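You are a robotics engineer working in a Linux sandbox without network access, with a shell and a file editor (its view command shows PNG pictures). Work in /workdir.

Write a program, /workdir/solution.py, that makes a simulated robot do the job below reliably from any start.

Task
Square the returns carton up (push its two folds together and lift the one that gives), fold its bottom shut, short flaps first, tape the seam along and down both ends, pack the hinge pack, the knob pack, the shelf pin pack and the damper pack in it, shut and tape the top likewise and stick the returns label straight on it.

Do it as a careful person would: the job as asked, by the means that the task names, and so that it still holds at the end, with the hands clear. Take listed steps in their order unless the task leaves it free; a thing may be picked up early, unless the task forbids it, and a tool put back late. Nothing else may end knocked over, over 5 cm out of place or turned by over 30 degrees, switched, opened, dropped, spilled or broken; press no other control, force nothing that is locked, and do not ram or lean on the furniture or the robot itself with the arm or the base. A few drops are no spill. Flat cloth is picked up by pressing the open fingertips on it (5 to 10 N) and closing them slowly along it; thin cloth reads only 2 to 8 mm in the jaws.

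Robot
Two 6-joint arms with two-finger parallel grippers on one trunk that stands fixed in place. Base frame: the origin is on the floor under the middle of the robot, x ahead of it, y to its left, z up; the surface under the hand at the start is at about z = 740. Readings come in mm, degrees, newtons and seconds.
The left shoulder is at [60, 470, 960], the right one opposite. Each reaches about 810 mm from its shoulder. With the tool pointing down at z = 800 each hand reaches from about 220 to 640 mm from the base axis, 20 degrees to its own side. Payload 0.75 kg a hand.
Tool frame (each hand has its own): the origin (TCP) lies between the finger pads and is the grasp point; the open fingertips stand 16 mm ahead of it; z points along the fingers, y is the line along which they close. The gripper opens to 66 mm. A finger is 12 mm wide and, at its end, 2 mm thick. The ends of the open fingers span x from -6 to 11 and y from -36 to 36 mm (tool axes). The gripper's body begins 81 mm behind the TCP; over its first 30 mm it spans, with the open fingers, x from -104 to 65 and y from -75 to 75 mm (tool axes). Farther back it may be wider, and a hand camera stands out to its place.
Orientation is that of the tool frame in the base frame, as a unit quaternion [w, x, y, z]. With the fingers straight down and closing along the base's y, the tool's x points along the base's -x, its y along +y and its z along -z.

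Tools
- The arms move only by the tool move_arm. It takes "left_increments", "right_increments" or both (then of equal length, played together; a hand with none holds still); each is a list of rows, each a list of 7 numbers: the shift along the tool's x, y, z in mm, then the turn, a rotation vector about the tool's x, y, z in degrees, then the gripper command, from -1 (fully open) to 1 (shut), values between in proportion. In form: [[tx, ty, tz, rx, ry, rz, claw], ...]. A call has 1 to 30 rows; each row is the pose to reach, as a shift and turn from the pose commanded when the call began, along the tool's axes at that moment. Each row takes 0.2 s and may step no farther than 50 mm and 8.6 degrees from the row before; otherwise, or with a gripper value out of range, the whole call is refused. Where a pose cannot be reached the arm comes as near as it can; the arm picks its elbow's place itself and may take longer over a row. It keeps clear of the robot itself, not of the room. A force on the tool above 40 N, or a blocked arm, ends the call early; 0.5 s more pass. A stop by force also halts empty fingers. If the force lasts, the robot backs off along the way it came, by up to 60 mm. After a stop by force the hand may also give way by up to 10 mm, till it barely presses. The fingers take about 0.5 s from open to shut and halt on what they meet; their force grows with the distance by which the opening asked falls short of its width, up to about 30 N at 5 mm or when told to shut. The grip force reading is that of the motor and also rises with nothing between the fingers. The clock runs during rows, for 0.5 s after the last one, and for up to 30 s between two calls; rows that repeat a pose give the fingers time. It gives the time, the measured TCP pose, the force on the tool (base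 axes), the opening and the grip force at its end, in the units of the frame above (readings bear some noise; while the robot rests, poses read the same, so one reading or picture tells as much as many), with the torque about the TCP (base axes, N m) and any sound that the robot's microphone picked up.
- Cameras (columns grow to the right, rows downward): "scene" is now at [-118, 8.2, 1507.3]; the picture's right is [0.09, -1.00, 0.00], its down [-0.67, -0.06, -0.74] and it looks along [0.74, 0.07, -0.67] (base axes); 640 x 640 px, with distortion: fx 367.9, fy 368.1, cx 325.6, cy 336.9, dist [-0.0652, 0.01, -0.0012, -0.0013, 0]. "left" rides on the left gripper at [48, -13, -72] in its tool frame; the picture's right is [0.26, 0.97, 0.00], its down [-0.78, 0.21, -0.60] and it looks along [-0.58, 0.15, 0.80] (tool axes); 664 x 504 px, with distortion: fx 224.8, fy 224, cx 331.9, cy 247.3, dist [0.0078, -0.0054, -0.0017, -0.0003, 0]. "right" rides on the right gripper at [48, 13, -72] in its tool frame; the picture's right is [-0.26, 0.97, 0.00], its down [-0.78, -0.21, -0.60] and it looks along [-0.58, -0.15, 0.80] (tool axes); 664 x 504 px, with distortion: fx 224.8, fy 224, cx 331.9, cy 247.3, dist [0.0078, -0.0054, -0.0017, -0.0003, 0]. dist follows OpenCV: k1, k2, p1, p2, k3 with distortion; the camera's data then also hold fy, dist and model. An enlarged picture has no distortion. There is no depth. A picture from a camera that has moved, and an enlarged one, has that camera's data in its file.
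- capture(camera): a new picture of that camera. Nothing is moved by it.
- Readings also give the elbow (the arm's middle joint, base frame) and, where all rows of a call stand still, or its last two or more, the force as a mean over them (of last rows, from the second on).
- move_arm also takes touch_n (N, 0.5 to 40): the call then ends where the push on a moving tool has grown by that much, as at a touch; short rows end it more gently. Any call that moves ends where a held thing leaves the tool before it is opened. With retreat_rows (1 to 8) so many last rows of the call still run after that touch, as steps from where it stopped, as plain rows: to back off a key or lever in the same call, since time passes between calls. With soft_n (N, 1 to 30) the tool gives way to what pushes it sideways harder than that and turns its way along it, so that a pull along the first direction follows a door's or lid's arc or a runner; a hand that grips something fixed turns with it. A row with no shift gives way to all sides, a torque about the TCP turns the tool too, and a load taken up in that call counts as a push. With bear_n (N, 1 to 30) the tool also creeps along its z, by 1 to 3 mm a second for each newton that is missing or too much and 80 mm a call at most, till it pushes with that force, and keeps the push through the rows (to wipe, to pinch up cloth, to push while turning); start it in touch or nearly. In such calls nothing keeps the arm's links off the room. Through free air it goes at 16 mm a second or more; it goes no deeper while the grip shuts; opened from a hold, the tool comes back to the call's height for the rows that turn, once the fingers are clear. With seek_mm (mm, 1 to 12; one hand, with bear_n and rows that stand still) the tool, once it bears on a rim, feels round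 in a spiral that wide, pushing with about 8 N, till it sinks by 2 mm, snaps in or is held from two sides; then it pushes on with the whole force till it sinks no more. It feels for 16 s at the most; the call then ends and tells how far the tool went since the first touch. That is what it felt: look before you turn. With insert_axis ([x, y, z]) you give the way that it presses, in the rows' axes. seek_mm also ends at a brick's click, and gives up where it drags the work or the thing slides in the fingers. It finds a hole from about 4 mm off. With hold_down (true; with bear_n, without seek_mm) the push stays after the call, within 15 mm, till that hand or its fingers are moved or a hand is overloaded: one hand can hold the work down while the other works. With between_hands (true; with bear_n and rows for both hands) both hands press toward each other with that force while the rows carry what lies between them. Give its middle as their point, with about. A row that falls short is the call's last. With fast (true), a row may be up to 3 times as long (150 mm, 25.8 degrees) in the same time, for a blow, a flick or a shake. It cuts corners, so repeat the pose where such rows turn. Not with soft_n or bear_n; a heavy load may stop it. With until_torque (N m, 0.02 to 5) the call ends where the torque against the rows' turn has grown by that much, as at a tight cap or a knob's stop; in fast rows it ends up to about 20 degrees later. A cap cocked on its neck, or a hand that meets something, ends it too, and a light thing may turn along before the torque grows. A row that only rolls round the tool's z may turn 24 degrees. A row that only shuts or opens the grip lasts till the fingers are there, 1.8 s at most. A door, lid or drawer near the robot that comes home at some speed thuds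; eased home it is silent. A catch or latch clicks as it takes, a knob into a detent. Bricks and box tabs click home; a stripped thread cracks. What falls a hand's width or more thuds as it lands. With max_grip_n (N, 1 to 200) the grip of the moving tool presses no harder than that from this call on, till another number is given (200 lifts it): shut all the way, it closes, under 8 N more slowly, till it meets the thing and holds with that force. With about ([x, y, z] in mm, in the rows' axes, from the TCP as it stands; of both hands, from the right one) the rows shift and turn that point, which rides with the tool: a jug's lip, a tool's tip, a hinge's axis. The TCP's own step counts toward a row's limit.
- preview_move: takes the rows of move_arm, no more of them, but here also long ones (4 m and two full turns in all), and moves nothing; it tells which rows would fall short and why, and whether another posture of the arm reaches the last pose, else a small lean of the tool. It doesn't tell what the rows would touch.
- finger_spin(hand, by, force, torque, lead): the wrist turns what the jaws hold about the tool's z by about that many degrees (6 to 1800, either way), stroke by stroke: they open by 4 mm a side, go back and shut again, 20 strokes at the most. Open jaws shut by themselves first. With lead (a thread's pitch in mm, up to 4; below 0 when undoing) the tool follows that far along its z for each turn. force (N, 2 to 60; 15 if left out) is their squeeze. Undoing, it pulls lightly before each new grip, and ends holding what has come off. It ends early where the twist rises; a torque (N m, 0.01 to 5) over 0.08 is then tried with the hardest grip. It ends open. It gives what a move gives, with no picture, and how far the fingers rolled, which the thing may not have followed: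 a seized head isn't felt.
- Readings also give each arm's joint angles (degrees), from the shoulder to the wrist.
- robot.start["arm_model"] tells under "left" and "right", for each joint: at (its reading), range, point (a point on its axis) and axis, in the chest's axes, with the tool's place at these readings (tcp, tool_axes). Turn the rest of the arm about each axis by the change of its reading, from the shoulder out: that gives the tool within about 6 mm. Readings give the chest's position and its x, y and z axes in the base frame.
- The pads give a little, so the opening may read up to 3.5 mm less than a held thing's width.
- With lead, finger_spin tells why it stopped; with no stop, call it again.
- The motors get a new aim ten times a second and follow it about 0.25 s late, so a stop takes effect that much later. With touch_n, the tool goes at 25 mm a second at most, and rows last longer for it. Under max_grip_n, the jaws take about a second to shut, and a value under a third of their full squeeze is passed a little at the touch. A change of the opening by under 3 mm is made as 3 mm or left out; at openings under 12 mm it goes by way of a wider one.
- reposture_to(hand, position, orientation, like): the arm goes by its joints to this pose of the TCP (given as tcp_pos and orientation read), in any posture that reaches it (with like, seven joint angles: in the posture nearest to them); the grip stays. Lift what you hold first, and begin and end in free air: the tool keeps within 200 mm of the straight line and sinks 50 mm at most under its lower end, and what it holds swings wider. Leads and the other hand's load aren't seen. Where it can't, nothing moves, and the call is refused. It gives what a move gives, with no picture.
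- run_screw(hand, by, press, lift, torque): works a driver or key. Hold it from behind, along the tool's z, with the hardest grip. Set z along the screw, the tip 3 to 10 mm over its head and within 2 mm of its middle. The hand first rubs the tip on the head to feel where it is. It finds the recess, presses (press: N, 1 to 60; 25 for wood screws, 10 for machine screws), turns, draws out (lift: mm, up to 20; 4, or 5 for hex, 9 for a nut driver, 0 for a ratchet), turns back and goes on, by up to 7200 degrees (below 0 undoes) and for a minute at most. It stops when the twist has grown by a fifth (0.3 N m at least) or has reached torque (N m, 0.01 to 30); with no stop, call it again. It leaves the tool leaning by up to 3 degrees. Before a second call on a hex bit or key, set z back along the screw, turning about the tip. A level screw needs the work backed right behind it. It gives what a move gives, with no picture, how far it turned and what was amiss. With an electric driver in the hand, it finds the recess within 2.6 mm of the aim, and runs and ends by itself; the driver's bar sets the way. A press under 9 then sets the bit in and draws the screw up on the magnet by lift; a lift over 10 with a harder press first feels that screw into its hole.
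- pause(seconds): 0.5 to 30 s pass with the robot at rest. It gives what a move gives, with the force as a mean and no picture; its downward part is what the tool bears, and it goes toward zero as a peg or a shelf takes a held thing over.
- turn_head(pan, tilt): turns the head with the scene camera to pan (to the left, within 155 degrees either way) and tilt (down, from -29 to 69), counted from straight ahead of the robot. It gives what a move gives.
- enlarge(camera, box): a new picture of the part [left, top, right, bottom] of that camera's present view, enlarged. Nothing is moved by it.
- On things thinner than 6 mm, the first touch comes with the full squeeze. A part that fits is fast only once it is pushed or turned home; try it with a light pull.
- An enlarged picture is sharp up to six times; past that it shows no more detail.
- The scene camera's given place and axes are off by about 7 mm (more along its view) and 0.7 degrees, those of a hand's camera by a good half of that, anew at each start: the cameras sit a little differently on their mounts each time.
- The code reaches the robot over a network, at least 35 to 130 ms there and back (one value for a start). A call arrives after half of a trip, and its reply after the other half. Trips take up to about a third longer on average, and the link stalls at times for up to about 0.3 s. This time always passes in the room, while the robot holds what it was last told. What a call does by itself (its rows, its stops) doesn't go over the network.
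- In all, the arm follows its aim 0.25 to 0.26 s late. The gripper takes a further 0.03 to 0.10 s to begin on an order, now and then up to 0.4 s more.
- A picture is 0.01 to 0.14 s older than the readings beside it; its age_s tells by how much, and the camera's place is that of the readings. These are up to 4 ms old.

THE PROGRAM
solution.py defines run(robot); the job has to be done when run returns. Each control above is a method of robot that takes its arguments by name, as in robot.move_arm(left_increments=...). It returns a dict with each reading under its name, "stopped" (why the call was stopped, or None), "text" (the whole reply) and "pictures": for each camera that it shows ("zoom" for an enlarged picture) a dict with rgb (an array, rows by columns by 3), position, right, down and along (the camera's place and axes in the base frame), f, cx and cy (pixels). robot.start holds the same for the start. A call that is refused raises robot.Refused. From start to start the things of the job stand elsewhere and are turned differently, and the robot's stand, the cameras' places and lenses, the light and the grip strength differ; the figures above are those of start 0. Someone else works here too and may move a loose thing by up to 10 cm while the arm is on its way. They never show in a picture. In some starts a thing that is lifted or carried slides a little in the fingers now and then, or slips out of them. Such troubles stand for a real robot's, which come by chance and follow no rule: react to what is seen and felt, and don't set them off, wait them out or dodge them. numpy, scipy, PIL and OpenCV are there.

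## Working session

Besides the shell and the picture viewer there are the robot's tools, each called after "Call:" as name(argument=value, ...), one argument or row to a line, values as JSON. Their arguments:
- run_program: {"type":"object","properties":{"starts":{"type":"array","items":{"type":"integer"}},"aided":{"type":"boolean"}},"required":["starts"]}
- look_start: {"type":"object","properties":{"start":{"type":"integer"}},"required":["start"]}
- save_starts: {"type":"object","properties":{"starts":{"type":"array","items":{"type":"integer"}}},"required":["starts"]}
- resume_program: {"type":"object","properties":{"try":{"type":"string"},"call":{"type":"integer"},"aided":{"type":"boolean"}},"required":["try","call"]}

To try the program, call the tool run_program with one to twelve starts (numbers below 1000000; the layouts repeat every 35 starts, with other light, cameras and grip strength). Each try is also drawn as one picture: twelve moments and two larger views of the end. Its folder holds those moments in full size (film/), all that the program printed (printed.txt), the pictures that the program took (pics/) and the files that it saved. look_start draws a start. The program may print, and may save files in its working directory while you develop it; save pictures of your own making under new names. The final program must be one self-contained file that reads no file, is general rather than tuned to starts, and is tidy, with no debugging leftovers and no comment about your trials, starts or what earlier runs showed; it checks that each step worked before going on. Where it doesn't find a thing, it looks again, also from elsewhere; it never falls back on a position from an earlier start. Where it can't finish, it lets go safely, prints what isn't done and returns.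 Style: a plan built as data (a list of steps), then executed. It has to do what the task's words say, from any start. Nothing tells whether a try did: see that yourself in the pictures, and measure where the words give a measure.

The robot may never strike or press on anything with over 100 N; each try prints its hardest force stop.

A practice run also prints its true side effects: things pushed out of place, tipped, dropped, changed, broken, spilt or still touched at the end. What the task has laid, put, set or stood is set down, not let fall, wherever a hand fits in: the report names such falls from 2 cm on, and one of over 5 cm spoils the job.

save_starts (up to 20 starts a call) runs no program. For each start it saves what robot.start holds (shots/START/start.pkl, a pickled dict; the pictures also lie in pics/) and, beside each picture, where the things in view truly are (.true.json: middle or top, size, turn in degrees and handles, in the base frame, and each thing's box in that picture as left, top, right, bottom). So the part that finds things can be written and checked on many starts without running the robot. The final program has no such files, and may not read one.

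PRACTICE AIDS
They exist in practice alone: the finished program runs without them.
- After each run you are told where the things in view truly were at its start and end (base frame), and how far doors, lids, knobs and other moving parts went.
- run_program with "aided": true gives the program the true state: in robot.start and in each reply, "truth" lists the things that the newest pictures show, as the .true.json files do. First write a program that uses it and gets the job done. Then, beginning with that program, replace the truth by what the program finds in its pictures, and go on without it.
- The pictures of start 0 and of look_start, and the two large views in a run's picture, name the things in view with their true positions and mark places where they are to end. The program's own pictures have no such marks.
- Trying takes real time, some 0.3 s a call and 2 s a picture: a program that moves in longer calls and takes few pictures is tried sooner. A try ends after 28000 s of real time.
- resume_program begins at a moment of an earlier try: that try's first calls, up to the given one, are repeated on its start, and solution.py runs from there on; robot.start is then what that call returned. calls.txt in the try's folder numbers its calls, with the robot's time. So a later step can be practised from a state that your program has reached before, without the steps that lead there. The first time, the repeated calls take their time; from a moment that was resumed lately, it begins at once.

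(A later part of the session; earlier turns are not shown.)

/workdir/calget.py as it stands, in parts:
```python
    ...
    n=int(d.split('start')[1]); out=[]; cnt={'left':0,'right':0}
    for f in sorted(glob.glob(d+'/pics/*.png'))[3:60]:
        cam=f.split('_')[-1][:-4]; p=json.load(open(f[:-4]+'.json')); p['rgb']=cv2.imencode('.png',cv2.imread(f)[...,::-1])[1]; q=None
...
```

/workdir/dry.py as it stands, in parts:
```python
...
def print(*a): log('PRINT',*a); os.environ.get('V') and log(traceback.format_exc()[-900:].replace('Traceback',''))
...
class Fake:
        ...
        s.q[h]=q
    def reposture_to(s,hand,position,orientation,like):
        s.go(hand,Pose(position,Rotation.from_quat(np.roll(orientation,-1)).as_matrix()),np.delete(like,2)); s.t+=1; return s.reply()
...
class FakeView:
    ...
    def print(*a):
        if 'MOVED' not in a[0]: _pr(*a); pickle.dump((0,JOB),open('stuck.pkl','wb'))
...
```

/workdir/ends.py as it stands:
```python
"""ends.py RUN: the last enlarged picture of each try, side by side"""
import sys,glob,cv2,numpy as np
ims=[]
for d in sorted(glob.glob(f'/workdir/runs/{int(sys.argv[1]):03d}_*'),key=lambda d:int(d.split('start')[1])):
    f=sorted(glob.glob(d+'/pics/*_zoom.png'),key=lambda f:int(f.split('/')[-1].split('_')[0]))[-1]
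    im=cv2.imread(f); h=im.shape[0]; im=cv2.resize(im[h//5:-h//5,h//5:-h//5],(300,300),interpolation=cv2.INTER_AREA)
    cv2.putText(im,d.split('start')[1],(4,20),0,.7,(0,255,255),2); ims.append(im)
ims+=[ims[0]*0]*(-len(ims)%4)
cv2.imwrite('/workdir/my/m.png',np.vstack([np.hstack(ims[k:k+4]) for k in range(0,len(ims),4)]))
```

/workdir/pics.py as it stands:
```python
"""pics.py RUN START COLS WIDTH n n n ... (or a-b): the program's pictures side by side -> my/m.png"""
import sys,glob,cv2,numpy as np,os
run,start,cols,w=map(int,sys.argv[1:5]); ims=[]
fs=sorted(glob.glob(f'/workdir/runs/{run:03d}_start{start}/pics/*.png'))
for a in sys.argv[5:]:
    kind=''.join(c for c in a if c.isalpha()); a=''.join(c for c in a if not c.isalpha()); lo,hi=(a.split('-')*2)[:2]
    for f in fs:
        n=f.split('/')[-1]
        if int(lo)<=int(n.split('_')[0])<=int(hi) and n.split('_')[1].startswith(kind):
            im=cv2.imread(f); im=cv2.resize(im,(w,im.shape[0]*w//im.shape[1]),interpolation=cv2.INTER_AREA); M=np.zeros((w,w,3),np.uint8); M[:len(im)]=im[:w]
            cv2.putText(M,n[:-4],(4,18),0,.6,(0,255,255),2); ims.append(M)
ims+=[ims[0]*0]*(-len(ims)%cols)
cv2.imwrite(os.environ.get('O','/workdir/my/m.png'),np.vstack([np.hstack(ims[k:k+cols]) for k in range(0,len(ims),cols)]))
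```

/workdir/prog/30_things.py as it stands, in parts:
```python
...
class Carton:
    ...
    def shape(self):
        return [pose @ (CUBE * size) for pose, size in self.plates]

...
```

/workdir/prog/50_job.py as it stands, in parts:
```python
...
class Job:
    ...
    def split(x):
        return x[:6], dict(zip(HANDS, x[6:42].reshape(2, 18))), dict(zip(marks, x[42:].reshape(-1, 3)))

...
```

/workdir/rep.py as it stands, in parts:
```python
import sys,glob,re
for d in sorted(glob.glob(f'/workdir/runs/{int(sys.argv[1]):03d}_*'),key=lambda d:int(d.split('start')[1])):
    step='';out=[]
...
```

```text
truly, parts that move: returns carton left bottom flap turns from 90 (shut) to 0 (open) degrees: 0 at the start, 0 to 103.2 on the way, 89.7 at the end; returns carton front bottom flap turns from 90 (shut) to 0 (open) degrees: 0 at the start, -1.5 to 90.3 on the way, 90 at the end; returns carton left wall turns from 90 (shut) to 0 (open) degrees: 2 at the start, 2 to 118.5 on the way, 87.8 at the end; returns carton back bottom flap turns from 90 (shut) to 0 (open) degrees: 0 at the start, -1.5 to 90.3 on the way, 90 at the end; returns carton back wall turns from 90 (shut) to 0 (open) degrees: 178 at the start, 61.5 to 178 on the way, 92.2 at the end; returns carton left top flap turns from 90 (shut) to 0 (open) degrees: 0 at the start, 0 to 105.1 on the way, 90 at the end; returns carton front top flap turns from 90 (shut) to 0 (open) degrees: 0 at the start, 0 to 90.3 on the way, 90.3 at the end; returns carton back top flap turns from 90 (shut) to 0 (open) degrees: 0 at the start, -1.7 to 90.3 on the way, 90.2 at the end
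Done.

start 282: the program ran to its end; ended at 1229 s after 538 calls; force stops 0; side effects: none; picture: runs/091_start282/film.png
truly, at the start (base frame, mm): returns carton middle [300.0, -183.0, 742.0], turned -96.0 degrees; hinge pack middle [283.0, 33.0, 759.0], turned -32.0 degrees; returns carton inside top [256.0, -178.0, 828.0], turned -96.0 degrees; knob pack middle [225.0, 182.0, 758.0], turned -178.0 degrees; shelf pin pack middle [531.0, -153.0, 755.0], turned 126.0 degrees; damper pack middle [367.0, 186.0, 756.0], turned 93.0 degrees; returns label middle [530.0, 114.0, 815.0], turned -72.0 degrees; returns carton left top flap middle [393.0, -157.0, 749.0], turned to 0.0 degrees (shut 90.0, open 0.0); returns carton front top flap middle [393.0, -192.0, 742.0], turned to 0.0 degrees (shut 90.0, open 0.0); returns carton left wall middle [303.0, -148.0, 749.0], turned to 2.0 degrees (shut 90.0, open 0.0); label feeder middle [555.0, 122.0, 777.0], turned -72.0 degrees; returns carton back top flap middle [376.0, -361.0, 752.0], turned to 0.0 degrees (shut 90.0, open 0.0); returns carton back wall middle [283.0, -352.0, 752.0], turned to 178.0 degrees (shut 90.0, open 0.0); returns carton left bottom flap middle [214.0, -139.0, 749.0], turned to 0.0 degrees (shut 90.0, open 0.0); returns carton front bottom flap middle [207.0, -173.0, 742.0], turned to 0.0 degrees (shut 90.0, open 0.0); returns carton back bottom flap middle [189.0, -342.0, 752.0], turned to 0.0 degrees (shut 90.0, open 0.0)
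truly, at the end (base frame, mm): returns carton middle [420.0, -69.0, 792.0], turned -34.0 degrees; returns label middle [398.0, -107.0, 845.0], turned -124.0 degrees; red tape gun middle [370.0, -626.0, 769.0], turned 10.0 degrees; returns carton back top flap middle [352.0, -180.0, 843.0], turned to 90.1 degrees (shut 90.0, open 0.0); returns carton right top flap middle [438.0, -188.0, 839.0], turned to 90.0 degrees (shut 90.0, open 0.0); returns carton back wall middle [327.0, -216.0, 792.0], turned to 92.3 degrees (shut 90.0, open 0.0); returns carton right wall middle [474.0, -212.0, 792.0], turned to 87.7 degrees (shut 90.0, open 0.0)
truly, parts that move: returns carton left top flap turns from 90 (shut) to 0 (open) degrees: 0 at the start, 0 to 104.2 on the way, 90 at the end; returns carton front top flap turns from 90 (shut) to 0 (open) degrees: 0 at the start, 0 to 90.3 on the way, 90.3 at the end; returns carton left wall turns from 90 (shut) to 0 (open) degrees: 2 at the start, 2 to 119.4 on the way, 87.7 at the end; returns carton back top flap turns from 90 (shut) to 0 (open) degrees: 0 at the start, -1.9 to 90.3 on the way, 90.1 at the end; returns carton back wall turns from 90 (shut) to 0 (open) degrees: 178 at the start, 60.6 to 178 on the way, 92.3 at the end; returns carton left bottom flap turns from 90 (shut) to 0 (open) degrees: 0 at the start, 0 to 103.2 on the way, 89.7 at the end; returns carton front bottom flap turns from 90 (shut) to 0 (open) degrees: 0 at the start, -1 to 90.3 on the way, 90 at the end; returns carton back bottom flap turns from 90 (shut) to 0 (open) degrees: 0 at the start, -1 to 90.3 on the way, 90 at the end
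make room for the carton: the shelf pin pack has been moved
Done.

start 284: the program ran to its end; ended at 1120 s after 496 calls; force stops 0; side effects: none; picture: runs/091_start284/film.png
truly, at the start (base frame, mm): returns carton middle [398.0, -188.0, 742.0], turned -62.0 degrees; hinge pack middle [335.0, 48.0, 759.0], turned -98.0 degrees; returns carton inside top [359.0, -209.0, 828.0], turned -62.0 degrees; knob pack middle [408.0, 293.0, 758.0], turned 26.0 degrees; shelf pin pack middle [337.0, 160.0, 755.0], turned 142.0 degrees; damper pack middle [439.0, 63.0, 756.0], turned 120.0 degrees; returns label middle [584.0, 176.0, 815.0], turned -85.0 degrees; returns carton left bottom flap middle [302.0, -199.0, 749.0], turned to 0.0 degrees (shut 90.0, open 0.0); returns carton left wall middle [382.0, -157.0, 749.0], turned to 2.0 degrees (shut 90.0, open 0.0); returns carton front bottom flap middle [315.0, -232.0, 742.0], turned to 0.0 degrees (shut 90.0, open 0.0); returns carton left top flap middle [462.0, -116.0, 749.0], turned to 0.0 degrees (shut 90.0, open 0.0); returns carton back bottom flap middle [394.0, -382.0, 752.0], turned to 0.0 degrees (shut 90.0, open 0.0); returns carton front top flap middle [482.0, -145.0, 742.0], turned to 0.0 degrees (shut 90.0, open 0.0); returns carton back wall middle [477.0, -339.0, 752.0], turned to 178.0 degrees (shut 90.0, open 0.0); returns carton back top flap middle [560.0, -295.0, 752.0], turned to 0.0 degrees (shut 90.0, open 0.0); label feeder middle [609.0, 179.0, 777.0], turned -85.0 degrees
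truly, at the end (base frame, mm): returns carton middle [444.0, -65.0, 792.0], turned -34.0 degrees; returns label middle [422.0, -105.0, 845.0], turned -123.0 degrees; red tape gun middle [477.0, -577.0, 769.0], turned 11.0 degrees; returns carton back top flap middle [376.0, -177.0, 843.0], turned to 90.2 degrees (shut 90.0, open 0.0); returns carton right top flap middle [462.0, -185.0, 839.0], turned to 90.0 degrees (shut 90.0, open 0.0); returns carton back wall middle [352.0, -213.0, 792.0], turned to 92.3 degrees (shut 90.0, open 0.0); returns carton right wall middle [499.0, -208.0, 792.0], turned to 87.7 degrees (shut 90.0, open 0.0)
truly, parts that move: returns carton left bottom flap turns from 90 (shut) to 0 (open) degrees: 0 at the start, 0 to 103.6 on the way, 89.7 at the end; returns carton left wall turns from 90 (shut) to 0 (open) degrees: 2 at the start, 2 to 119.2 on the way, 87.7 at the end; returns carton front bottom flap turns from 90 (shut) to 0 (open) degrees: 0 at the start, -0.8 to 90.3 on the way, 90 at the end; returns carton left top flap turns from 90 (shut) to 0 (open) degrees: 0 at the start, 0 to 104.6 on the way, 90 at the end; returns carton back bottom flap turns from 90 (shut) to 0 (open) degrees: 0 at the start, -0.9 to 90.3 on the way, 90 at the end; returns carton front top flap turns from 90 (shut) to 0 (open) degrees: 0 at the start, 0 to 90.3 on the way, 90.3 at the end; returns carton back wall turns from 90 (shut) to 0 (open) degrees: 178 at the start, 60.8 to 178 on the way, 92.3 at the end; returns carton back top flap turns from 90 (shut) to 0 (open) degrees: 0 at the start, -1.5 to 90.3 on the way, 90.2 at the end
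Done.

start 285: the program ran to its end; ended at 1302 s after 572 calls; force stops 0; side effects: none; picture: runs/091_start285/film.png
truly, at the start (base frame, mm): returns carton middle [417.0, -259.0, 742.0], turned -61.0 degrees; hinge pack middle [401.0, -61.0, 759.0], turned -106.0 degrees; returns carton inside top [378.0, -280.0, 828.0], turned -61.0 degrees; knob pack middle [385.0, 107.0, 758.0], turned 51.0 degrees; shelf pin pack middle [579.0, -103.0, 755.0], turned -94.0 degrees; damper pack middle [585.0, -16.0, 756.0], turned -90.0 degrees; returns label middle [665.0, -126.0, 815.0], turned -84.0 degrees; returns carton front bottom flap middle [335.0, -304.0, 742.0], turned to 0.0 degrees (shut 90.0, open 0.0); returns carton left bottom flap middle [321.0, -271.0, 749.0], turned to 0.0 degrees (shut 90.0, open 0.0); returns carton back bottom flap middle [417.0, -453.0, 752.0], turned to 0.0 degrees (shut 90.0, open 0.0); returns carton left wall middle [400.0, -228.0, 749.0], turned to 2.0 degrees (shut 90.0, open 0.0); returns carton back wall middle [499.0, -408.0, 752.0], turned to 178.0 degrees (shut 90.0, open 0.0); returns carton left top flap middle [479.0, -185.0, 749.0], turned to 0.0 degrees (shut 90.0, open 0.0); returns carton front top flap middle [499.0, -214.0, 742.0], turned to 0.0 degrees (shut 90.0, open 0.0); returns carton back top flap middle [581.0, -362.0, 752.0], turned to 0.0 degrees (shut 90.0, open 0.0)
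truly, at the end (base frame, mm): returns carton middle [468.0, -31.0, 792.0], turned -87.0 degrees; returns label middle [424.0, -38.0, 845.0], turned 2.0 degrees; returns carton right top flap middle [385.0, -118.0, 839.0], turned to 90.0 degrees (shut 90.0, open 0.0)
truly, parts that move: returns carton front bottom flap turns from 90 (shut) to 0 (open) degrees: 0 at the start, -0.3 to 90.3 on the way, 90 at the end; returns carton left bottom flap turns from 90 (shut) to 0 (open) degrees: 0 at the start, 0 to 103.3 on the way, 89.7 at the end; returns carton back bottom flap turns from 90 (shut) to 0 (open) degrees: 0 at the start, -0.5 to 90.3 on the way, 90 at the end; returns carton left wall turns from 90 (shut) to 0 (open) degrees: 2 at the start, 2 to 119.3 on the way, 87.8 at the end; returns carton back wall turns from 90 (shut) to 0 (open) degrees: 178 at the start, 60.7 to 178 on the way, 92.2 at the end; returns carton left top flap turns from 90 (shut) to 0 (open) degrees: 0 at the start, 0 to 104.6 on the way, 90 at the end; returns carton front top flap turns from 90 (shut) to 0 (open) degrees: 0 at the start, 0 to 90.3 on the way, 90.3 at the end; returns carton back top flap turns from 90 (shut) to 0 (open) degrees: 0 at the start, -1.6 to 90.3 on the way, 90.1 at the end
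pack the damper pack: the fingers have missed the damper pack
Done.

start 286: the program ran to its end; ended at 1085 s after 485 calls; force stops 0; side effects: none; picture: runs/091_start286/film.png
truly, at the start (base frame, mm): returns carton middle [411.0, -110.0, 742.0], turned -86.0 degrees; hinge pack middle [348.0, 120.0, 759.0], turned 22.0 degrees; returns carton inside top [367.0, -114.0, 828.0], turned -86.0 degrees; knob pack middle [330.0, 363.0, 758.0], turned -113.0 degrees; shelf pin pack middle [447.0, 108.0, 755.0], turned -79.0 degrees; damper pack middle [381.0, 261.0, 756.0], turned 89.0 degrees; returns label middle [553.0, 204.0, 815.0], turned -101.0 degrees; returns carton left bottom flap middle [319.0, -82.0, 749.0], turned to 0.0 degrees (shut 90.0, open 0.0); returns carton front bottom flap middle [318.0, -117.0, 742.0], turned to 0.0 degrees (shut 90.0, open 0.0); returns carton left wall middle [409.0, -75.0, 749.0], turned to 2.0 degrees (shut 90.0, open 0.0); label feeder middle [578.0, 199.0, 777.0], turned -101.0 degrees; returns carton left top flap middle [498.0, -68.0, 749.0], turned to 0.0 degrees (shut 90.0, open 0.0); returns carton front top flap middle [505.0, -103.0, 742.0], turned to 0.0 degrees (shut 90.0, open 0.0); returns carton back bottom flap middle [331.0, -287.0, 752.0], turned to 0.0 degrees (shut 90.0, open 0.0); returns carton back wall middle [424.0, -280.0, 752.0], turned to 178.0 degrees (shut 90.0, open 0.0); returns carton back top flap middle [518.0, -272.0, 752.0], turned to 0.0 degrees (shut 90.0, open 0.0)
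truly, at the end (base frame, mm): returns carton middle [445.0, -65.0, 792.0], turned -34.0 degrees; returns label middle [423.0, -105.0, 845.0], turned -123.0 degrees; red tape gun middle [475.0, -526.0, 769.0], turned 10.0 degrees; returns carton back top flap middle [378.0, -176.0, 843.0], turned to 90.1 degrees (shut 90.0, open 0.0); returns carton right top flap middle [464.0, -184.0, 839.0], turned to 90.0 degrees (shut 90.0, open 0.0); returns carton back wall middle [353.0, -212.0, 792.0], turned to 92.3 degrees (shut 90.0, open 0.0); returns carton right wall middle [500.0, -207.0, 792.0], turned to 87.7 degrees (shut 90.0, open 0.0)
truly, parts that move: returns carton left bottom flap turns from 90 (shut) to 0 (open) degrees: 0 at the start, -0.1 to 103.3 on the way, 89.7 at the end; returns carton front bottom flap turns from 90 (shut) to 0 (open) degrees: 0 at the start, -1.3 to 90.3 on the way, 90 at the end; returns carton left wall turns from 90 (shut) to 0 (open) degrees: 2 at the start, 2 to 119.1 on the way, 87.7 at the end; returns carton left top flap turns from 90 (shut) to 0 (open) degrees: 0 at the start, 0 to 104.1 on the way, 90 at the end; returns carton front top flap turns from 90 (shut) to 0 (open) degrees: 0 at the start, 0 to 90.3 on the way, 90.3 at the end; returns carton back bottom flap turns from 90 (shut) to 0 (open) degrees: 0 at the start, -1.4 to 90.3 on the way, 90 at the end; returns carton back wall turns from 90 (shut) to 0 (open) degrees: 178 at the start, 60.9 to 178 on the way, 92.3 at the end; returns carton back top flap turns from 90 (shut) to 0 (open) degrees: 0 at the start, -1.3 to 90.3 on the way, 90.1 at the end
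Done.

start 306: the program ran to its end; ended at 1143 s after 499 calls; force stops 0; side effects: none; picture: runs/091_start306/film.png
truly, at the start (base frame, mm): returns carton middle [389.0, -148.0, 742.0], turned -78.0 degrees; hinge pack middle [260.0, 86.0, 759.0], turned -161.0 degrees; returns carton inside top [345.0, -157.0, 828.0], turned -78.0 degrees; knob pack middle [254.0, 245.0, 758.0], turned 4.0 degrees; shelf pin pack middle [380.0, 37.0, 755.0], turned 119.0 degrees; damper pack middle [364.0, 250.0, 756.0], turned 9.0 degrees; returns label middle [556.0, 18.0, 815.0], turned -76.0 degrees; returns carton left wall middle [382.0, -114.0, 749.0], turned to 2.0 degrees (shut 90.0, open 0.0); returns carton left bottom flap middle [293.0, -132.0, 749.0], turned to 0.0 degrees (shut 90.0, open 0.0); returns carton front bottom flap middle [297.0, -167.0, 742.0], turned to 0.0 degrees (shut 90.0, open 0.0); returns carton left top flap middle [470.0, -96.0, 749.0], turned to 0.0 degrees (shut 90.0, open 0.0); returns carton back wall middle [423.0, -314.0, 752.0], turned to 178.0 degrees (shut 90.0, open 0.0); returns carton front top flap middle [481.0, -129.0, 742.0], turned to 0.0 degrees (shut 90.0, open 0.0); returns carton back bottom flap middle [331.0, -333.0, 752.0], turned to 0.0 degrees (shut 90.0, open 0.0); returns carton back top flap middle [515.0, -296.0, 752.0], turned to 0.0 degrees (shut 90.0, open 0.0); label feeder middle [581.0, 24.0, 777.0], turned -76.0 degrees
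truly, at the end (base frame, mm): returns carton middle [448.0, -116.0, 792.0], turned -38.0 degrees; returns label middle [372.0, -214.0, 845.0], turned -127.0 degrees; returns carton back top flap middle [373.0, -223.0, 843.0], turned to 90.2 degrees (shut 90.0, open 0.0); returns carton right top flap middle [459.0, -236.0, 839.0], turned to 89.9 degrees (shut 90.0, open 0.0); red tape gun middle [371.0, -626.0, 769.0], turned 10.0 degrees; returns carton back wall middle [347.0, -257.0, 792.0], turned to 92.3 degrees (shut 90.0, open 0.0); returns carton right wall middle [494.0, -261.0, 792.0], turned to 87.7 degrees (shut 90.0, open 0.0); returns carton front top flap middle [422.0, -150.0, 843.0], turned to 90.2 degrees (shut 90.0, open 0.0); returns carton left top flap middle [336.0, -137.0, 839.0], turned to 89.9 degrees (shut 90.0, open 0.0)
truly, parts that move: returns carton left wall turns from 90 (shut) to 0 (open) degrees: 2 at the start, 2 to 116.6 on the way, 87.7 at the end; returns carton left bottom flap turns from 90 (shut) to 0 (open) degrees: 0 at the start, 0 to 103.5 on the way, 89.7 at the end; returns carton front bottom flap turns from 90 (shut) to 0 (open) degrees: 0 at the start, -1.1 to 90.3 on the way, 90 at the end; returns carton left top flap turns from 90 (shut) to 0 (open) degrees: 0 at the start, 0 to 104 on the way, 89.9 at the end; returns carton back wall turns from 90 (shut) to 0 (open) degrees: 178 at the start, 63.4 to 178 on the way, 92.3 at the end; returns carton front top flap turns from 90 (shut) to 0 (open) degrees: 0 at the start, -0.3 to 90.3 on the way, 90.2 at the end; returns carton back bottom flap turns from 90 (shut) to 0 (open) degrees: 0 at the start, -1.3 to 90.3 on the way, 90 at the end; returns carton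 back top flap turns from 90 (shut) to 0 (open) degrees: 0 at the start, -2.2 to 90.3 on the way, 90.2 at the end
Done.
```

```bash
cd /workdir && cp solution.py old/solution_091.py && python3 ends.py 91
```

```text
(no output)
```

View /workdir/my/m.png

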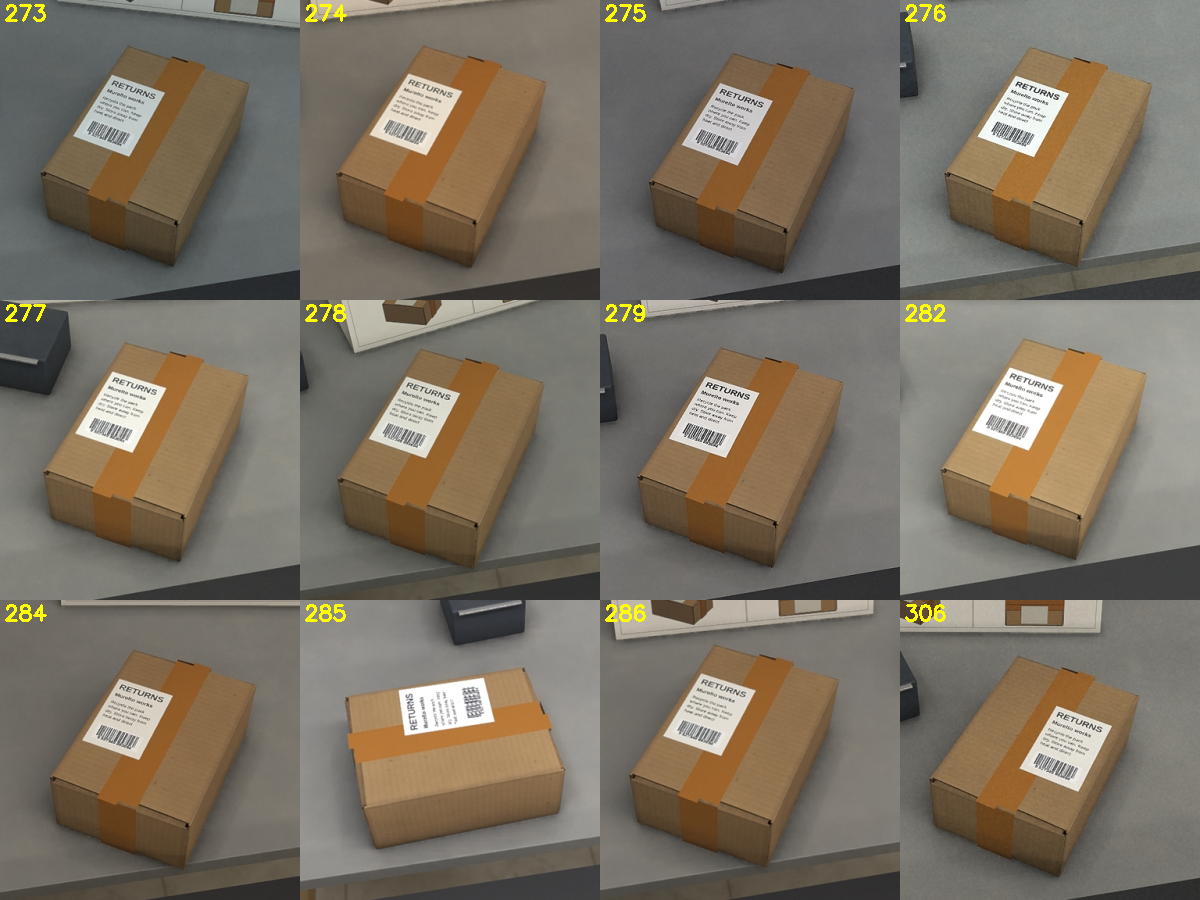

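View /workdir/runs/091_start276/film.png

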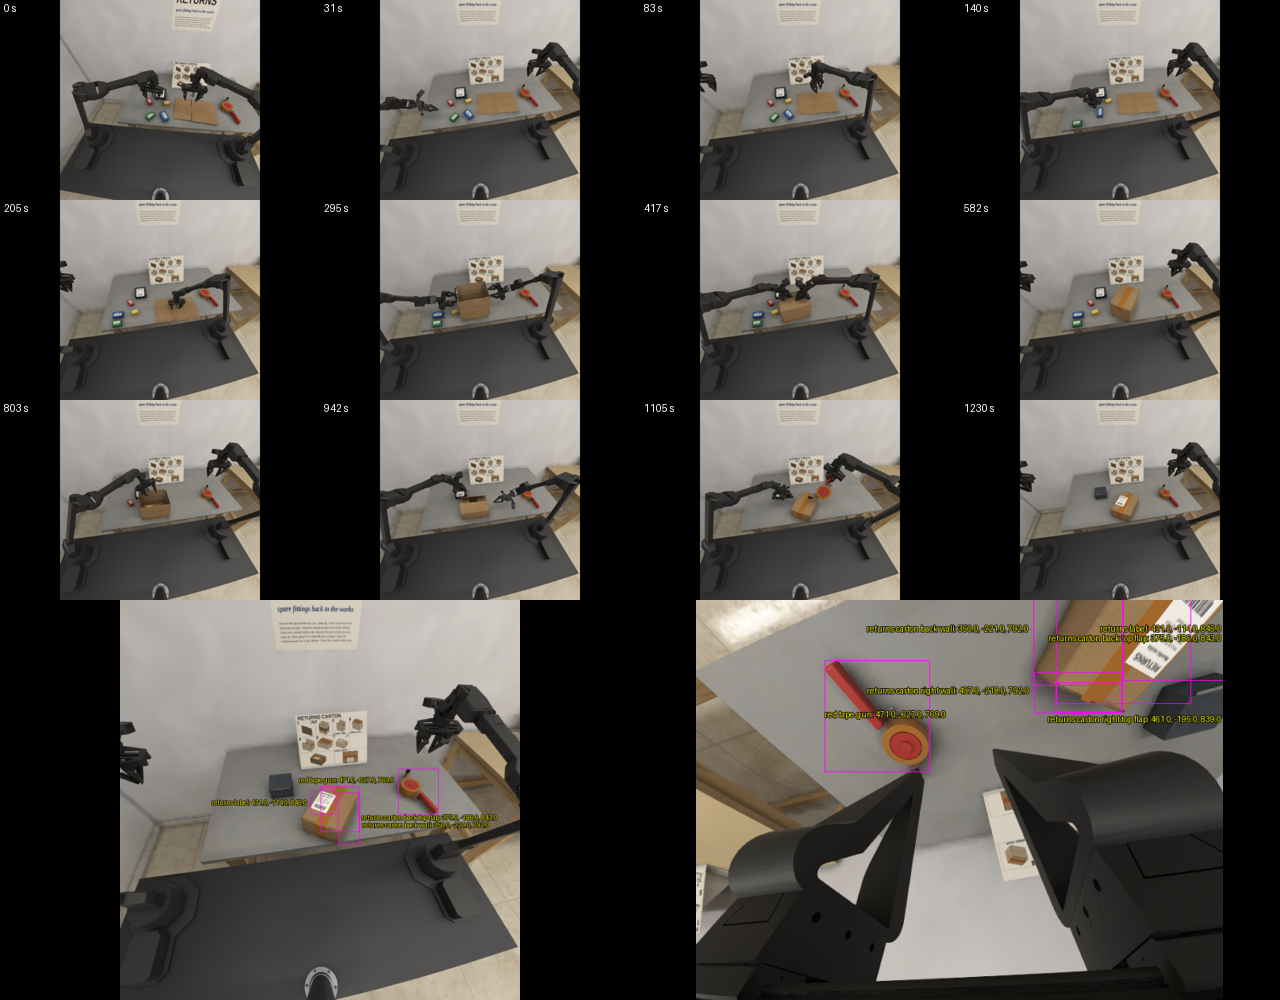

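```bash
cd /workdir && cat > hidden.py <<'EOF'
"""hidden.py RUN: per try: bottom taped, its far end, packs inside, top's far end -> my/m.png"""
import sys,glob,cv2,json,numpy as np
rows=[]
for d in sorted(glob.glob(f'/workdir/runs/{int(sys.argv[1]):03d}_*'),key=lambda d:int(d.split('start')[1])):
    fs=sorted(glob.glob(d+'/pics/*.png'),key=lambda f:int(f.split('/')[-1].split('_')[0])); J=[json.load(open(f[:-4]+'.json')) for f in fs]
    inside=[k for k,(f,j) in enumerate(zip(fs,J)) if 'left' in f and abs(j['position'][0]-380)<70 and 0<j['position'][1]<130 and 985<j['position'][2]<1050 and j['along'][1]<-.5 or 'left' in f and abs(j['position'][0]-380)<70 and -90<j['position'][1]<40 and 1050<j['position'][2]<1100 and j['along'][2]<-.93]
    far=[k for k,(f,j) in enumerate(zip(fs,J)) if 'right' in f and 'zoom' in fs[k-1] and j['position'][0]>520 and -400<j['position'][1]<-270 and j['along'][0]<-.2]
    a=[k for k in far if k<inside[-1]][-1]; ims=[]
    for k in (a-1,a,inside[-1],far[-1]):
        im=cv2.imread(fs[k]); h,w=im.shape[:2]
        im=im[h//6:-h//6,h//6:-h//6] if 'zoom' in fs[k] else im[:400,w//2-200:w//2+200]
        ims.append(cv2.resize(im,(190,190),interpolation=cv2.INTER_AREA))
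    cv2.putText(ims[0],d.split('start')[1],(4,20),0,.7,(0,255,255),2); rows.append(np.hstack(ims))
rows+=[rows[0]*0]*(len(rows)%2)
cv2.imwrite('/workdir/my/m.png',np.vstack([np.hstack(rows[k:k+2]) for k in range(0,len(rows),2)]))
EOF
python3 hidden.py 91
```

```text
(no output)
```

View /workdir/my/m.png

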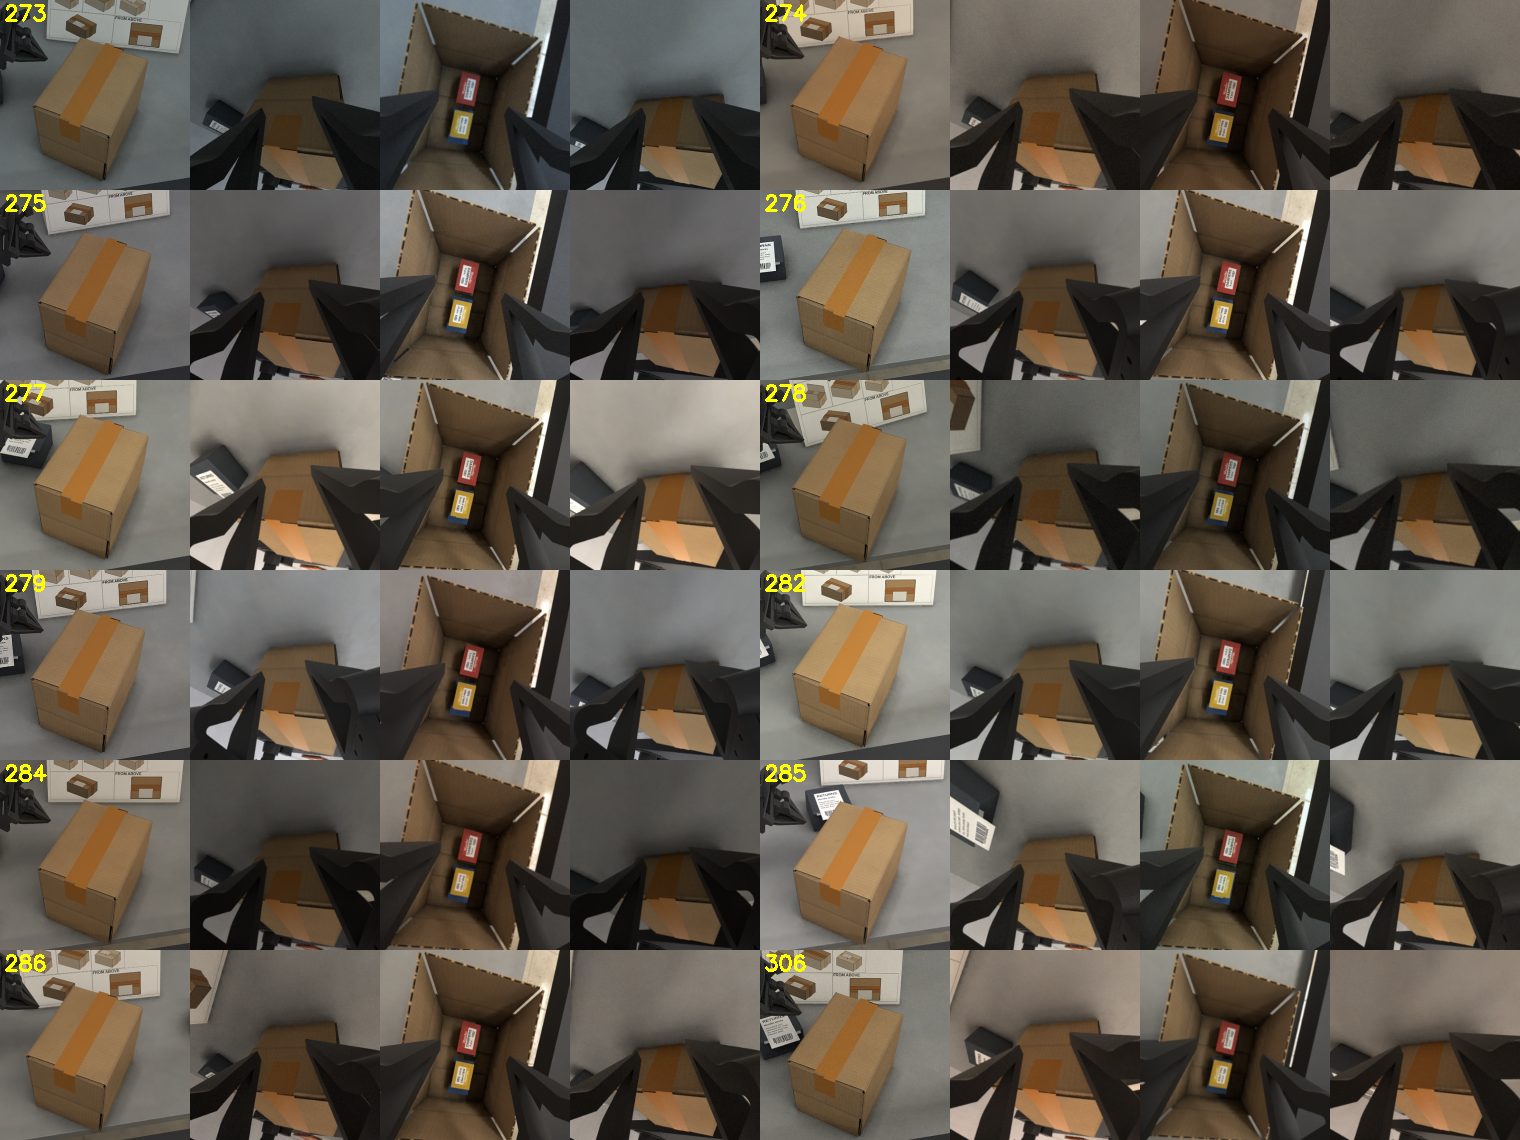

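```bash
cd /workdir && cat > /tmp/t6.py <<'EOF'
import sys,glob,cv2,json,numpy as np
rows=[]
for s in (276,273,285):
    d=f'/workdir/runs/091_start{s}'
    fs=sorted(glob.glob(d+'/pics/*.png'),key=lambda f:int(f.split('/')[-1].split('_')[0])); J=[json.load(open(f[:-4]+'.json')) for f in fs]
    inside=[k for k,(f,j) in enumerate(zip(fs,J)) if 'left' in f and abs(j['position'][0]-380)<70 and -90<j['position'][1]<40 and 1050<j['position'][2]<1100 and j['along'][2]<-.93]
    print(s,' '.join(f.split('/')[-1][:5]+'*'*(k in inside) for k,f in enumerate(fs) if inside[0]-5<=k<=inside[-1]))
EOF
python3 /tmp/t6.py
```

```text
276 353_r 354_z 357_l 367_z 368_z 370_l* 371_z 372_l* 373_z 374_l* 375_z 376_l* 377_z 378_l* 379_z 382_l 394_l* 395_z 398_l 409_l* 410_z 412_l 424_l* 425_z 427_l 438_l*
273 324_r 325_z 328_l 335_z 337_z 339_l* 340_z 341_l* 342_z 343_l* 344_z 345_l* 346_z 347_l* 348_z 351_l 363_l* 364_z 366_l 377_l* 378_z 381_l 392_l* 393_z 395_l 406_l*
285 362_z 363_l 364_r 365_z 369_l 379_l* 380_z 384_l 394_l* 395_z 398_l 409_l* 410_z 413_l 421_z 422_z 424_l* 425_z 426_l* 427_z 431_l 441_l*
```

```bash
cd /workdir && O=/tmp/a.png python3 pics.py 91 276 4 320 354 357 367 371 && O=/tmp/b.png python3 pics.py 91 273 4 320 325 328 335 340 && O=/tmp/c.png python3 pics.py 91 285 4 320 410 413 421 425 && python3 -c "
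import cv2,numpy as np
cv2.imwrite('/workdir/my/m.png',np.vstack([cv2.imread(f'/tmp/{c}.png') for c in 'abc']))"
```

```text
(no output)
```

View /workdir/my/m.png

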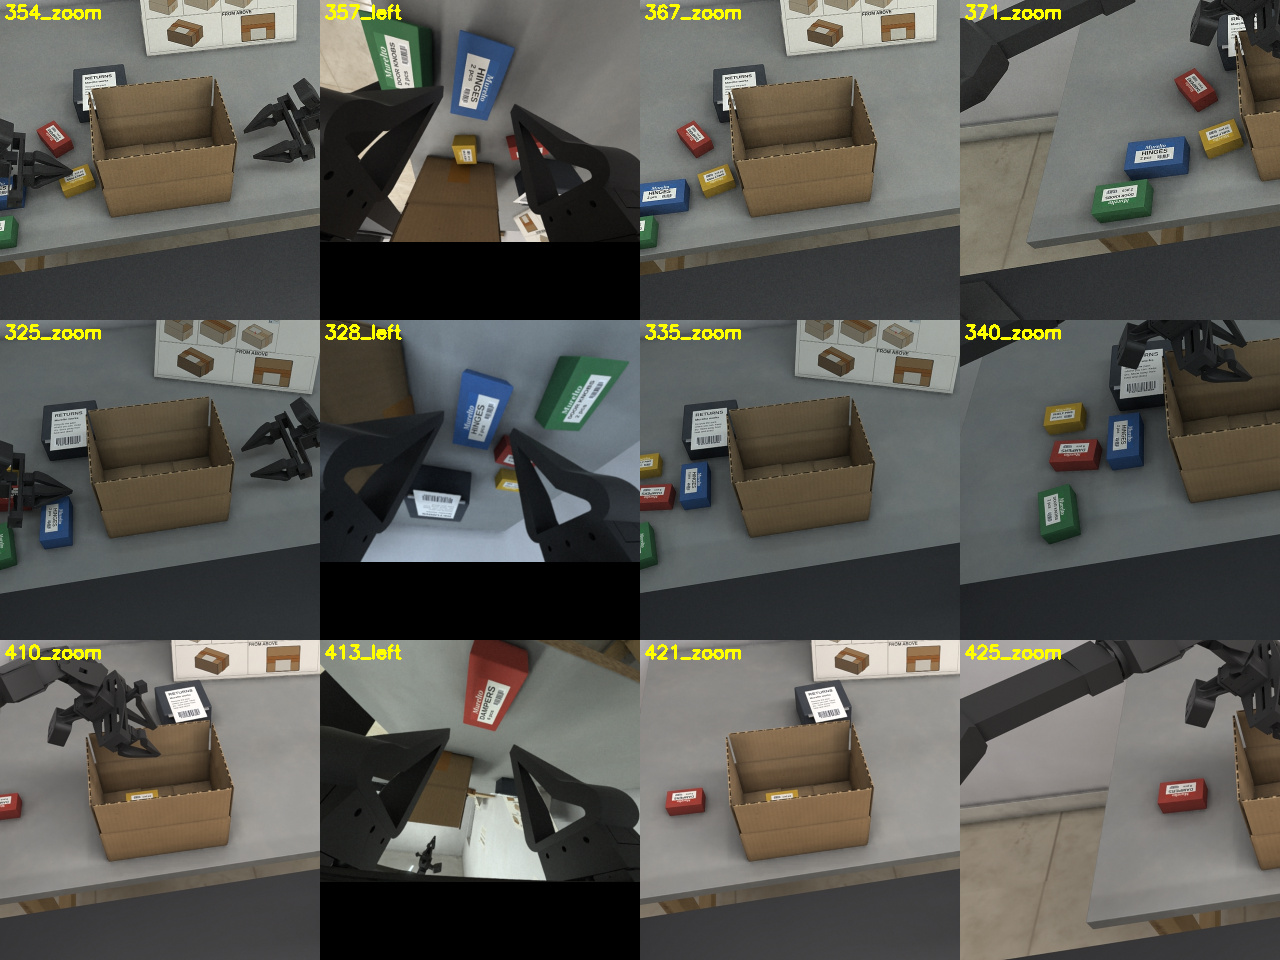

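Call:
run_program(
  starts=[280,281,283,287,288,289,290,291,292,293,294,295],
)

```text
start 280: the program ran to its end; ended at 1163 s after 512 calls; force stops 0; side effects: none; picture: runs/092_start280/film.png
truly, at the start (base frame, mm): returns carton middle [450.0, -65.0, 742.0], turned -90.0 degrees; hinge pack middle [348.0, 120.0, 759.0], turned -171.0 degrees; returns carton inside top [405.0, -65.0, 828.0], turned -90.0 degrees; knob pack middle [331.0, 227.0, 758.0], turned 142.0 degrees; shelf pin pack middle [495.0, 147.0, 755.0], turned -100.0 degrees; damper pack middle [528.0, 309.0, 756.0], turned 36.0 degrees; returns label middle [595.0, 180.0, 815.0], turned -90.0 degrees; returns carton left bottom flap middle [360.0, -30.0, 749.0], turned to 0.0 degrees (shut 90.0, open 0.0); returns carton front bottom flap middle [356.0, -65.0, 742.0], turned to 0.0 degrees (shut 90.0, open 0.0); returns carton back bottom flap middle [356.0, -235.0, 752.0], turned to 0.0 degrees (shut 90.0, open 0.0); returns carton left wall middle [450.0, -30.0, 749.0], turned to 2.0 degrees (shut 90.0, open 0.0); returns carton back wall middle [450.0, -235.0, 752.0], turned to 178.0 degrees (shut 90.0, open 0.0); returns carton left top flap middle [540.0, -30.0, 749.0], turned to 0.0 degrees (shut 90.0, open 0.0); returns carton front top flap middle [544.0, -65.0, 742.0], turned to 0.0 degrees (shut 90.0, open 0.0); returns carton back top flap middle [544.0, -235.0, 752.0], turned to 0.0 degrees (shut 90.0, open 0.0); label feeder middle [621.0, 180.0, 777.0], turned -90.0 degrees
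truly, at the end (base frame, mm): returns carton middle [448.0, -69.0, 792.0], turned -34.0 degrees; returns label middle [425.0, -109.0, 845.0], turned -123.0 degrees; red tape gun middle [473.0, -526.0, 769.0], turned 10.0 degrees; returns carton back top flap middle [381.0, -181.0, 843.0], turned to 90.1 degrees (shut 90.0, open 0.0); returns carton right top flap middle [467.0, -188.0, 839.0], turned to 90.0 degrees (shut 90.0, open 0.0); returns carton back wall middle [357.0, -217.0, 792.0], turned to 92.3 degrees (shut 90.0, open 0.0); returns carton right wall middle [504.0, -211.0, 792.0], turned to 87.7 degrees (shut 90.0, open 0.0)
truly, parts that move: returns carton left bottom flap turns from 90 (shut) to 0 (open) degrees: 0 at the start, 0 to 103.4 on the way, 89.7 at the end; returns carton front bottom flap turns from 90 (shut) to 0 (open) degrees: 0 at the start, -1.3 to 90.3 on the way, 90 at the end; returns carton back bottom flap turns from 90 (shut) to 0 (open) degrees: 0 at the start, -1.4 to 90.3 on the way, 90 at the end; returns carton left wall turns from 90 (shut) to 0 (open) degrees: 2 at the start, 2 to 117.7 on the way, 87.7 at the end; returns carton back wall turns from 90 (shut) to 0 (open) degrees: 178 at the start, 62.3 to 178 on the way, 92.3 at the end; returns carton left top flap turns from 90 (shut) to 0 (open) degrees: 0 at the start, 0 to 104.2 on the way, 90 at the end; returns carton front top flap turns from 90 (shut) to 0 (open) degrees: 0 at the start, 0 to 90.3 on the way, 90.3 at the end; returns carton back top flap turns from 90 (shut) to 0 (open) degrees: 0 at the start, -1.8 to 90.3 on the way, 90.1 at the end
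make room for the carton: the fingers have missed the shelf pin pack
Done.

start 281: the program ran to its end; ended at 1150 s after 508 calls; force stops 0; side effects: none; picture: runs/092_start281/film.png
truly, at the start (base frame, mm): returns carton middle [434.0, -149.0, 742.0], turned -85.0 degrees; hinge pack middle [349.0, 91.0, 759.0], turned -108.0 degrees; returns carton inside top [390.0, -152.0, 828.0], turned -85.0 degrees; knob pack middle [336.0, 215.0, 758.0], turned 22.0 degrees; shelf pin pack middle [470.0, 78.0, 755.0], turned 24.0 degrees; damper pack middle [534.0, 251.0, 756.0], turned 80.0 degrees; returns label middle [619.0, 117.0, 815.0], turned -98.0 degrees; returns carton left bottom flap middle [342.0, -121.0, 749.0], turned to 0.0 degrees (shut 90.0, open 0.0); returns carton front bottom flap middle [341.0, -156.0, 742.0], turned to 0.0 degrees (shut 90.0, open 0.0); returns carton left wall middle [431.0, -114.0, 749.0], turned to 2.0 degrees (shut 90.0, open 0.0); returns carton back bottom flap middle [355.0, -326.0, 752.0], turned to 0.0 degrees (shut 90.0, open 0.0); returns carton left top flap middle [521.0, -106.0, 749.0], turned to 0.0 degrees (shut 90.0, open 0.0); returns carton front top flap middle [528.0, -141.0, 742.0], turned to 0.0 degrees (shut 90.0, open 0.0); returns carton back wall middle [448.0, -318.0, 752.0], turned to 178.0 degrees (shut 90.0, open 0.0); label feeder middle [645.0, 114.0, 777.0], turned -98.0 degrees; returns carton back top flap middle [542.0, -310.0, 752.0], turned to 0.0 degrees (shut 90.0, open 0.0)
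truly, at the end (base frame, mm): returns carton middle [445.0, -61.0, 792.0], turned -35.0 degrees; returns label middle [423.0, -101.0, 845.0], turned -124.0 degrees; red tape gun middle [472.0, -577.0, 769.0], turned 10.0 degrees; returns carton back top flap middle [376.0, -172.0, 843.0], turned to 90.1 degrees (shut 90.0, open 0.0); returns carton right top flap middle [462.0, -180.0, 839.0], turned to 90.0 degrees (shut 90.0, open 0.0); returns carton back wall middle [352.0, -207.0, 792.0], turned to 92.3 degrees (shut 90.0, open 0.0); returns carton right wall middle [499.0, -203.0, 792.0], turned to 87.7 degrees (shut 90.0, open 0.0)
truly, parts that move: returns carton left bottom flap turns from 90 (shut) to 0 (open) degrees: 0 at the start, 0 to 103.4 on the way, 89.7 at the end; returns carton front bottom flap turns from 90 (shut) to 0 (open) degrees: 0 at the start, -0.9 to 90.3 on the way, 90 at the end; returns carton left wall turns from 90 (shut) to 0 (open) degrees: 2 at the start, 2 to 118.4 on the way, 87.7 at the end; returns carton back bottom flap turns from 90 (shut) to 0 (open) degrees: 0 at the start, -0.9 to 90.3 on the way, 90 at the end; returns carton left top flap turns from 90 (shut) to 0 (open) degrees: 0 at the start, 0 to 104.3 on the way, 90 at the end; returns carton front top flap turns from 90 (shut) to 0 (open) degrees: 0 at the start, 0 to 90.3 on the way, 90.3 at the end; returns carton back wall turns from 90 (shut) to 0 (open) degrees: 178 at the start, 61.6 to 178 on the way, 92.3 at the end; returns carton back top flap turns from 90 (shut) to 0 (open) degrees: 0 at the start, -1.4 to 90.3 on the way, 90.1 at the end
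make room for the carton: a move ended early (stopped in row 24 (left hand): the held thing left the tool; the commanded pose is now the measured one)
Done.

start 283: the program ran to its end; ended at 1242 s after 566 calls; force stops 0; side effects: none; picture: runs/092_start283/film.png
truly, at the start (base frame, mm): returns carton middle [359.0, -182.0, 742.0], turned -79.0 degrees; hinge pack middle [302.0, 74.0, 759.0], turned 171.0 degrees; returns carton inside top [316.0, -190.0, 828.0], turned -79.0 degrees; knob pack middle [288.0, 230.0, 758.0], turned -104.0 degrees; shelf pin pack middle [472.0, 35.0, 755.0], turned -146.0 degrees; damper pack middle [421.0, 130.0, 756.0], turned -74.0 degrees; returns label middle [547.0, 151.0, 815.0], turned -85.0 degrees; returns carton back top flap middle [483.0, -331.0, 752.0], turned to 0.0 degrees (shut 90.0, open 0.0); returns carton back wall middle [391.0, -349.0, 752.0], turned to 178.0 degrees (shut 90.0, open 0.0); returns carton back bottom flap middle [299.0, -367.0, 752.0], turned to 0.0 degrees (shut 90.0, open 0.0); returns carton front top flap middle [451.0, -164.0, 742.0], turned to 0.0 degrees (shut 90.0, open 0.0); returns carton left top flap middle [441.0, -131.0, 749.0], turned to 0.0 degrees (shut 90.0, open 0.0); returns carton left wall middle [353.0, -148.0, 749.0], turned to 2.0 degrees (shut 90.0, open 0.0); carton leaflet middle [741.0, -327.0, 873.0], turned -92.0 degrees; returns carton front bottom flap middle [267.0, -200.0, 742.0], turned to 0.0 degrees (shut 90.0, open 0.0); label feeder middle [573.0, 153.0, 777.0], turned -85.0 degrees
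truly, at the end (base frame, mm): returns carton middle [438.0, -71.0, 792.0], turned -35.0 degrees; returns label middle [416.0, -111.0, 845.0], turned -124.0 degrees; red tape gun middle [421.0, -626.0, 769.0], turned 10.0 degrees; returns carton back top flap middle [369.0, -182.0, 843.0], turned to 90.2 degrees (shut 90.0, open 0.0); returns carton right top flap middle [455.0, -190.0, 839.0], turned to 90.0 degrees (shut 90.0, open 0.0); returns carton back wall middle [345.0, -218.0, 792.0], turned to 92.3 degrees (shut 90.0, open 0.0); returns carton right wall middle [492.0, -214.0, 792.0], turned to 87.7 degrees (shut 90.0, open 0.0)
truly, parts that move: returns carton back top flap turns from 90 (shut) to 0 (open) degrees: 0 at the start, -1.5 to 90.3 on the way, 90.2 at the end; returns carton back wall turns from 90 (shut) to 0 (open) degrees: 178 at the start, 60.1 to 178 on the way, 92.3 at the end; returns carton back bottom flap turns from 90 (shut) to 0 (open) degrees: 0 at the start, -0.9 to 90.3 on the way, 90 at the end; returns carton front top flap turns from 90 (shut) to 0 (open) degrees: 0 at the start, 0 to 90.3 on the way, 90.3 at the end; returns carton left top flap turns from 90 (shut) to 0 (open) degrees: 0 at the start, 0 to 104.3 on the way, 90 at the end; returns carton left wall turns from 90 (shut) to 0 (open) degrees: 2 at the start, 2 to 119.9 on the way, 87.7 at the end; returns carton front bottom flap turns from 90 (shut) to 0 (open) degrees: 0 at the start, -0.7 to 90.3 on the way, 90 at the end; returns carton left bottom flap turns from 90 (shut) to 0 (open) degrees: 0 at the start, 0 to 104.6 on the way, 89.7 at the end
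pack the hinge pack: a move ended early (stopped in row 5 (left hand): the held thing left the tool; the commanded pose is now the measured one)
pack the hinge pack: the fingers have missed the hinge pack
Done.

start 287: the program ran to its end; ended at 1227 s after 557 calls; force stops 0; side effects: none; picture: runs/092_start287/film.png
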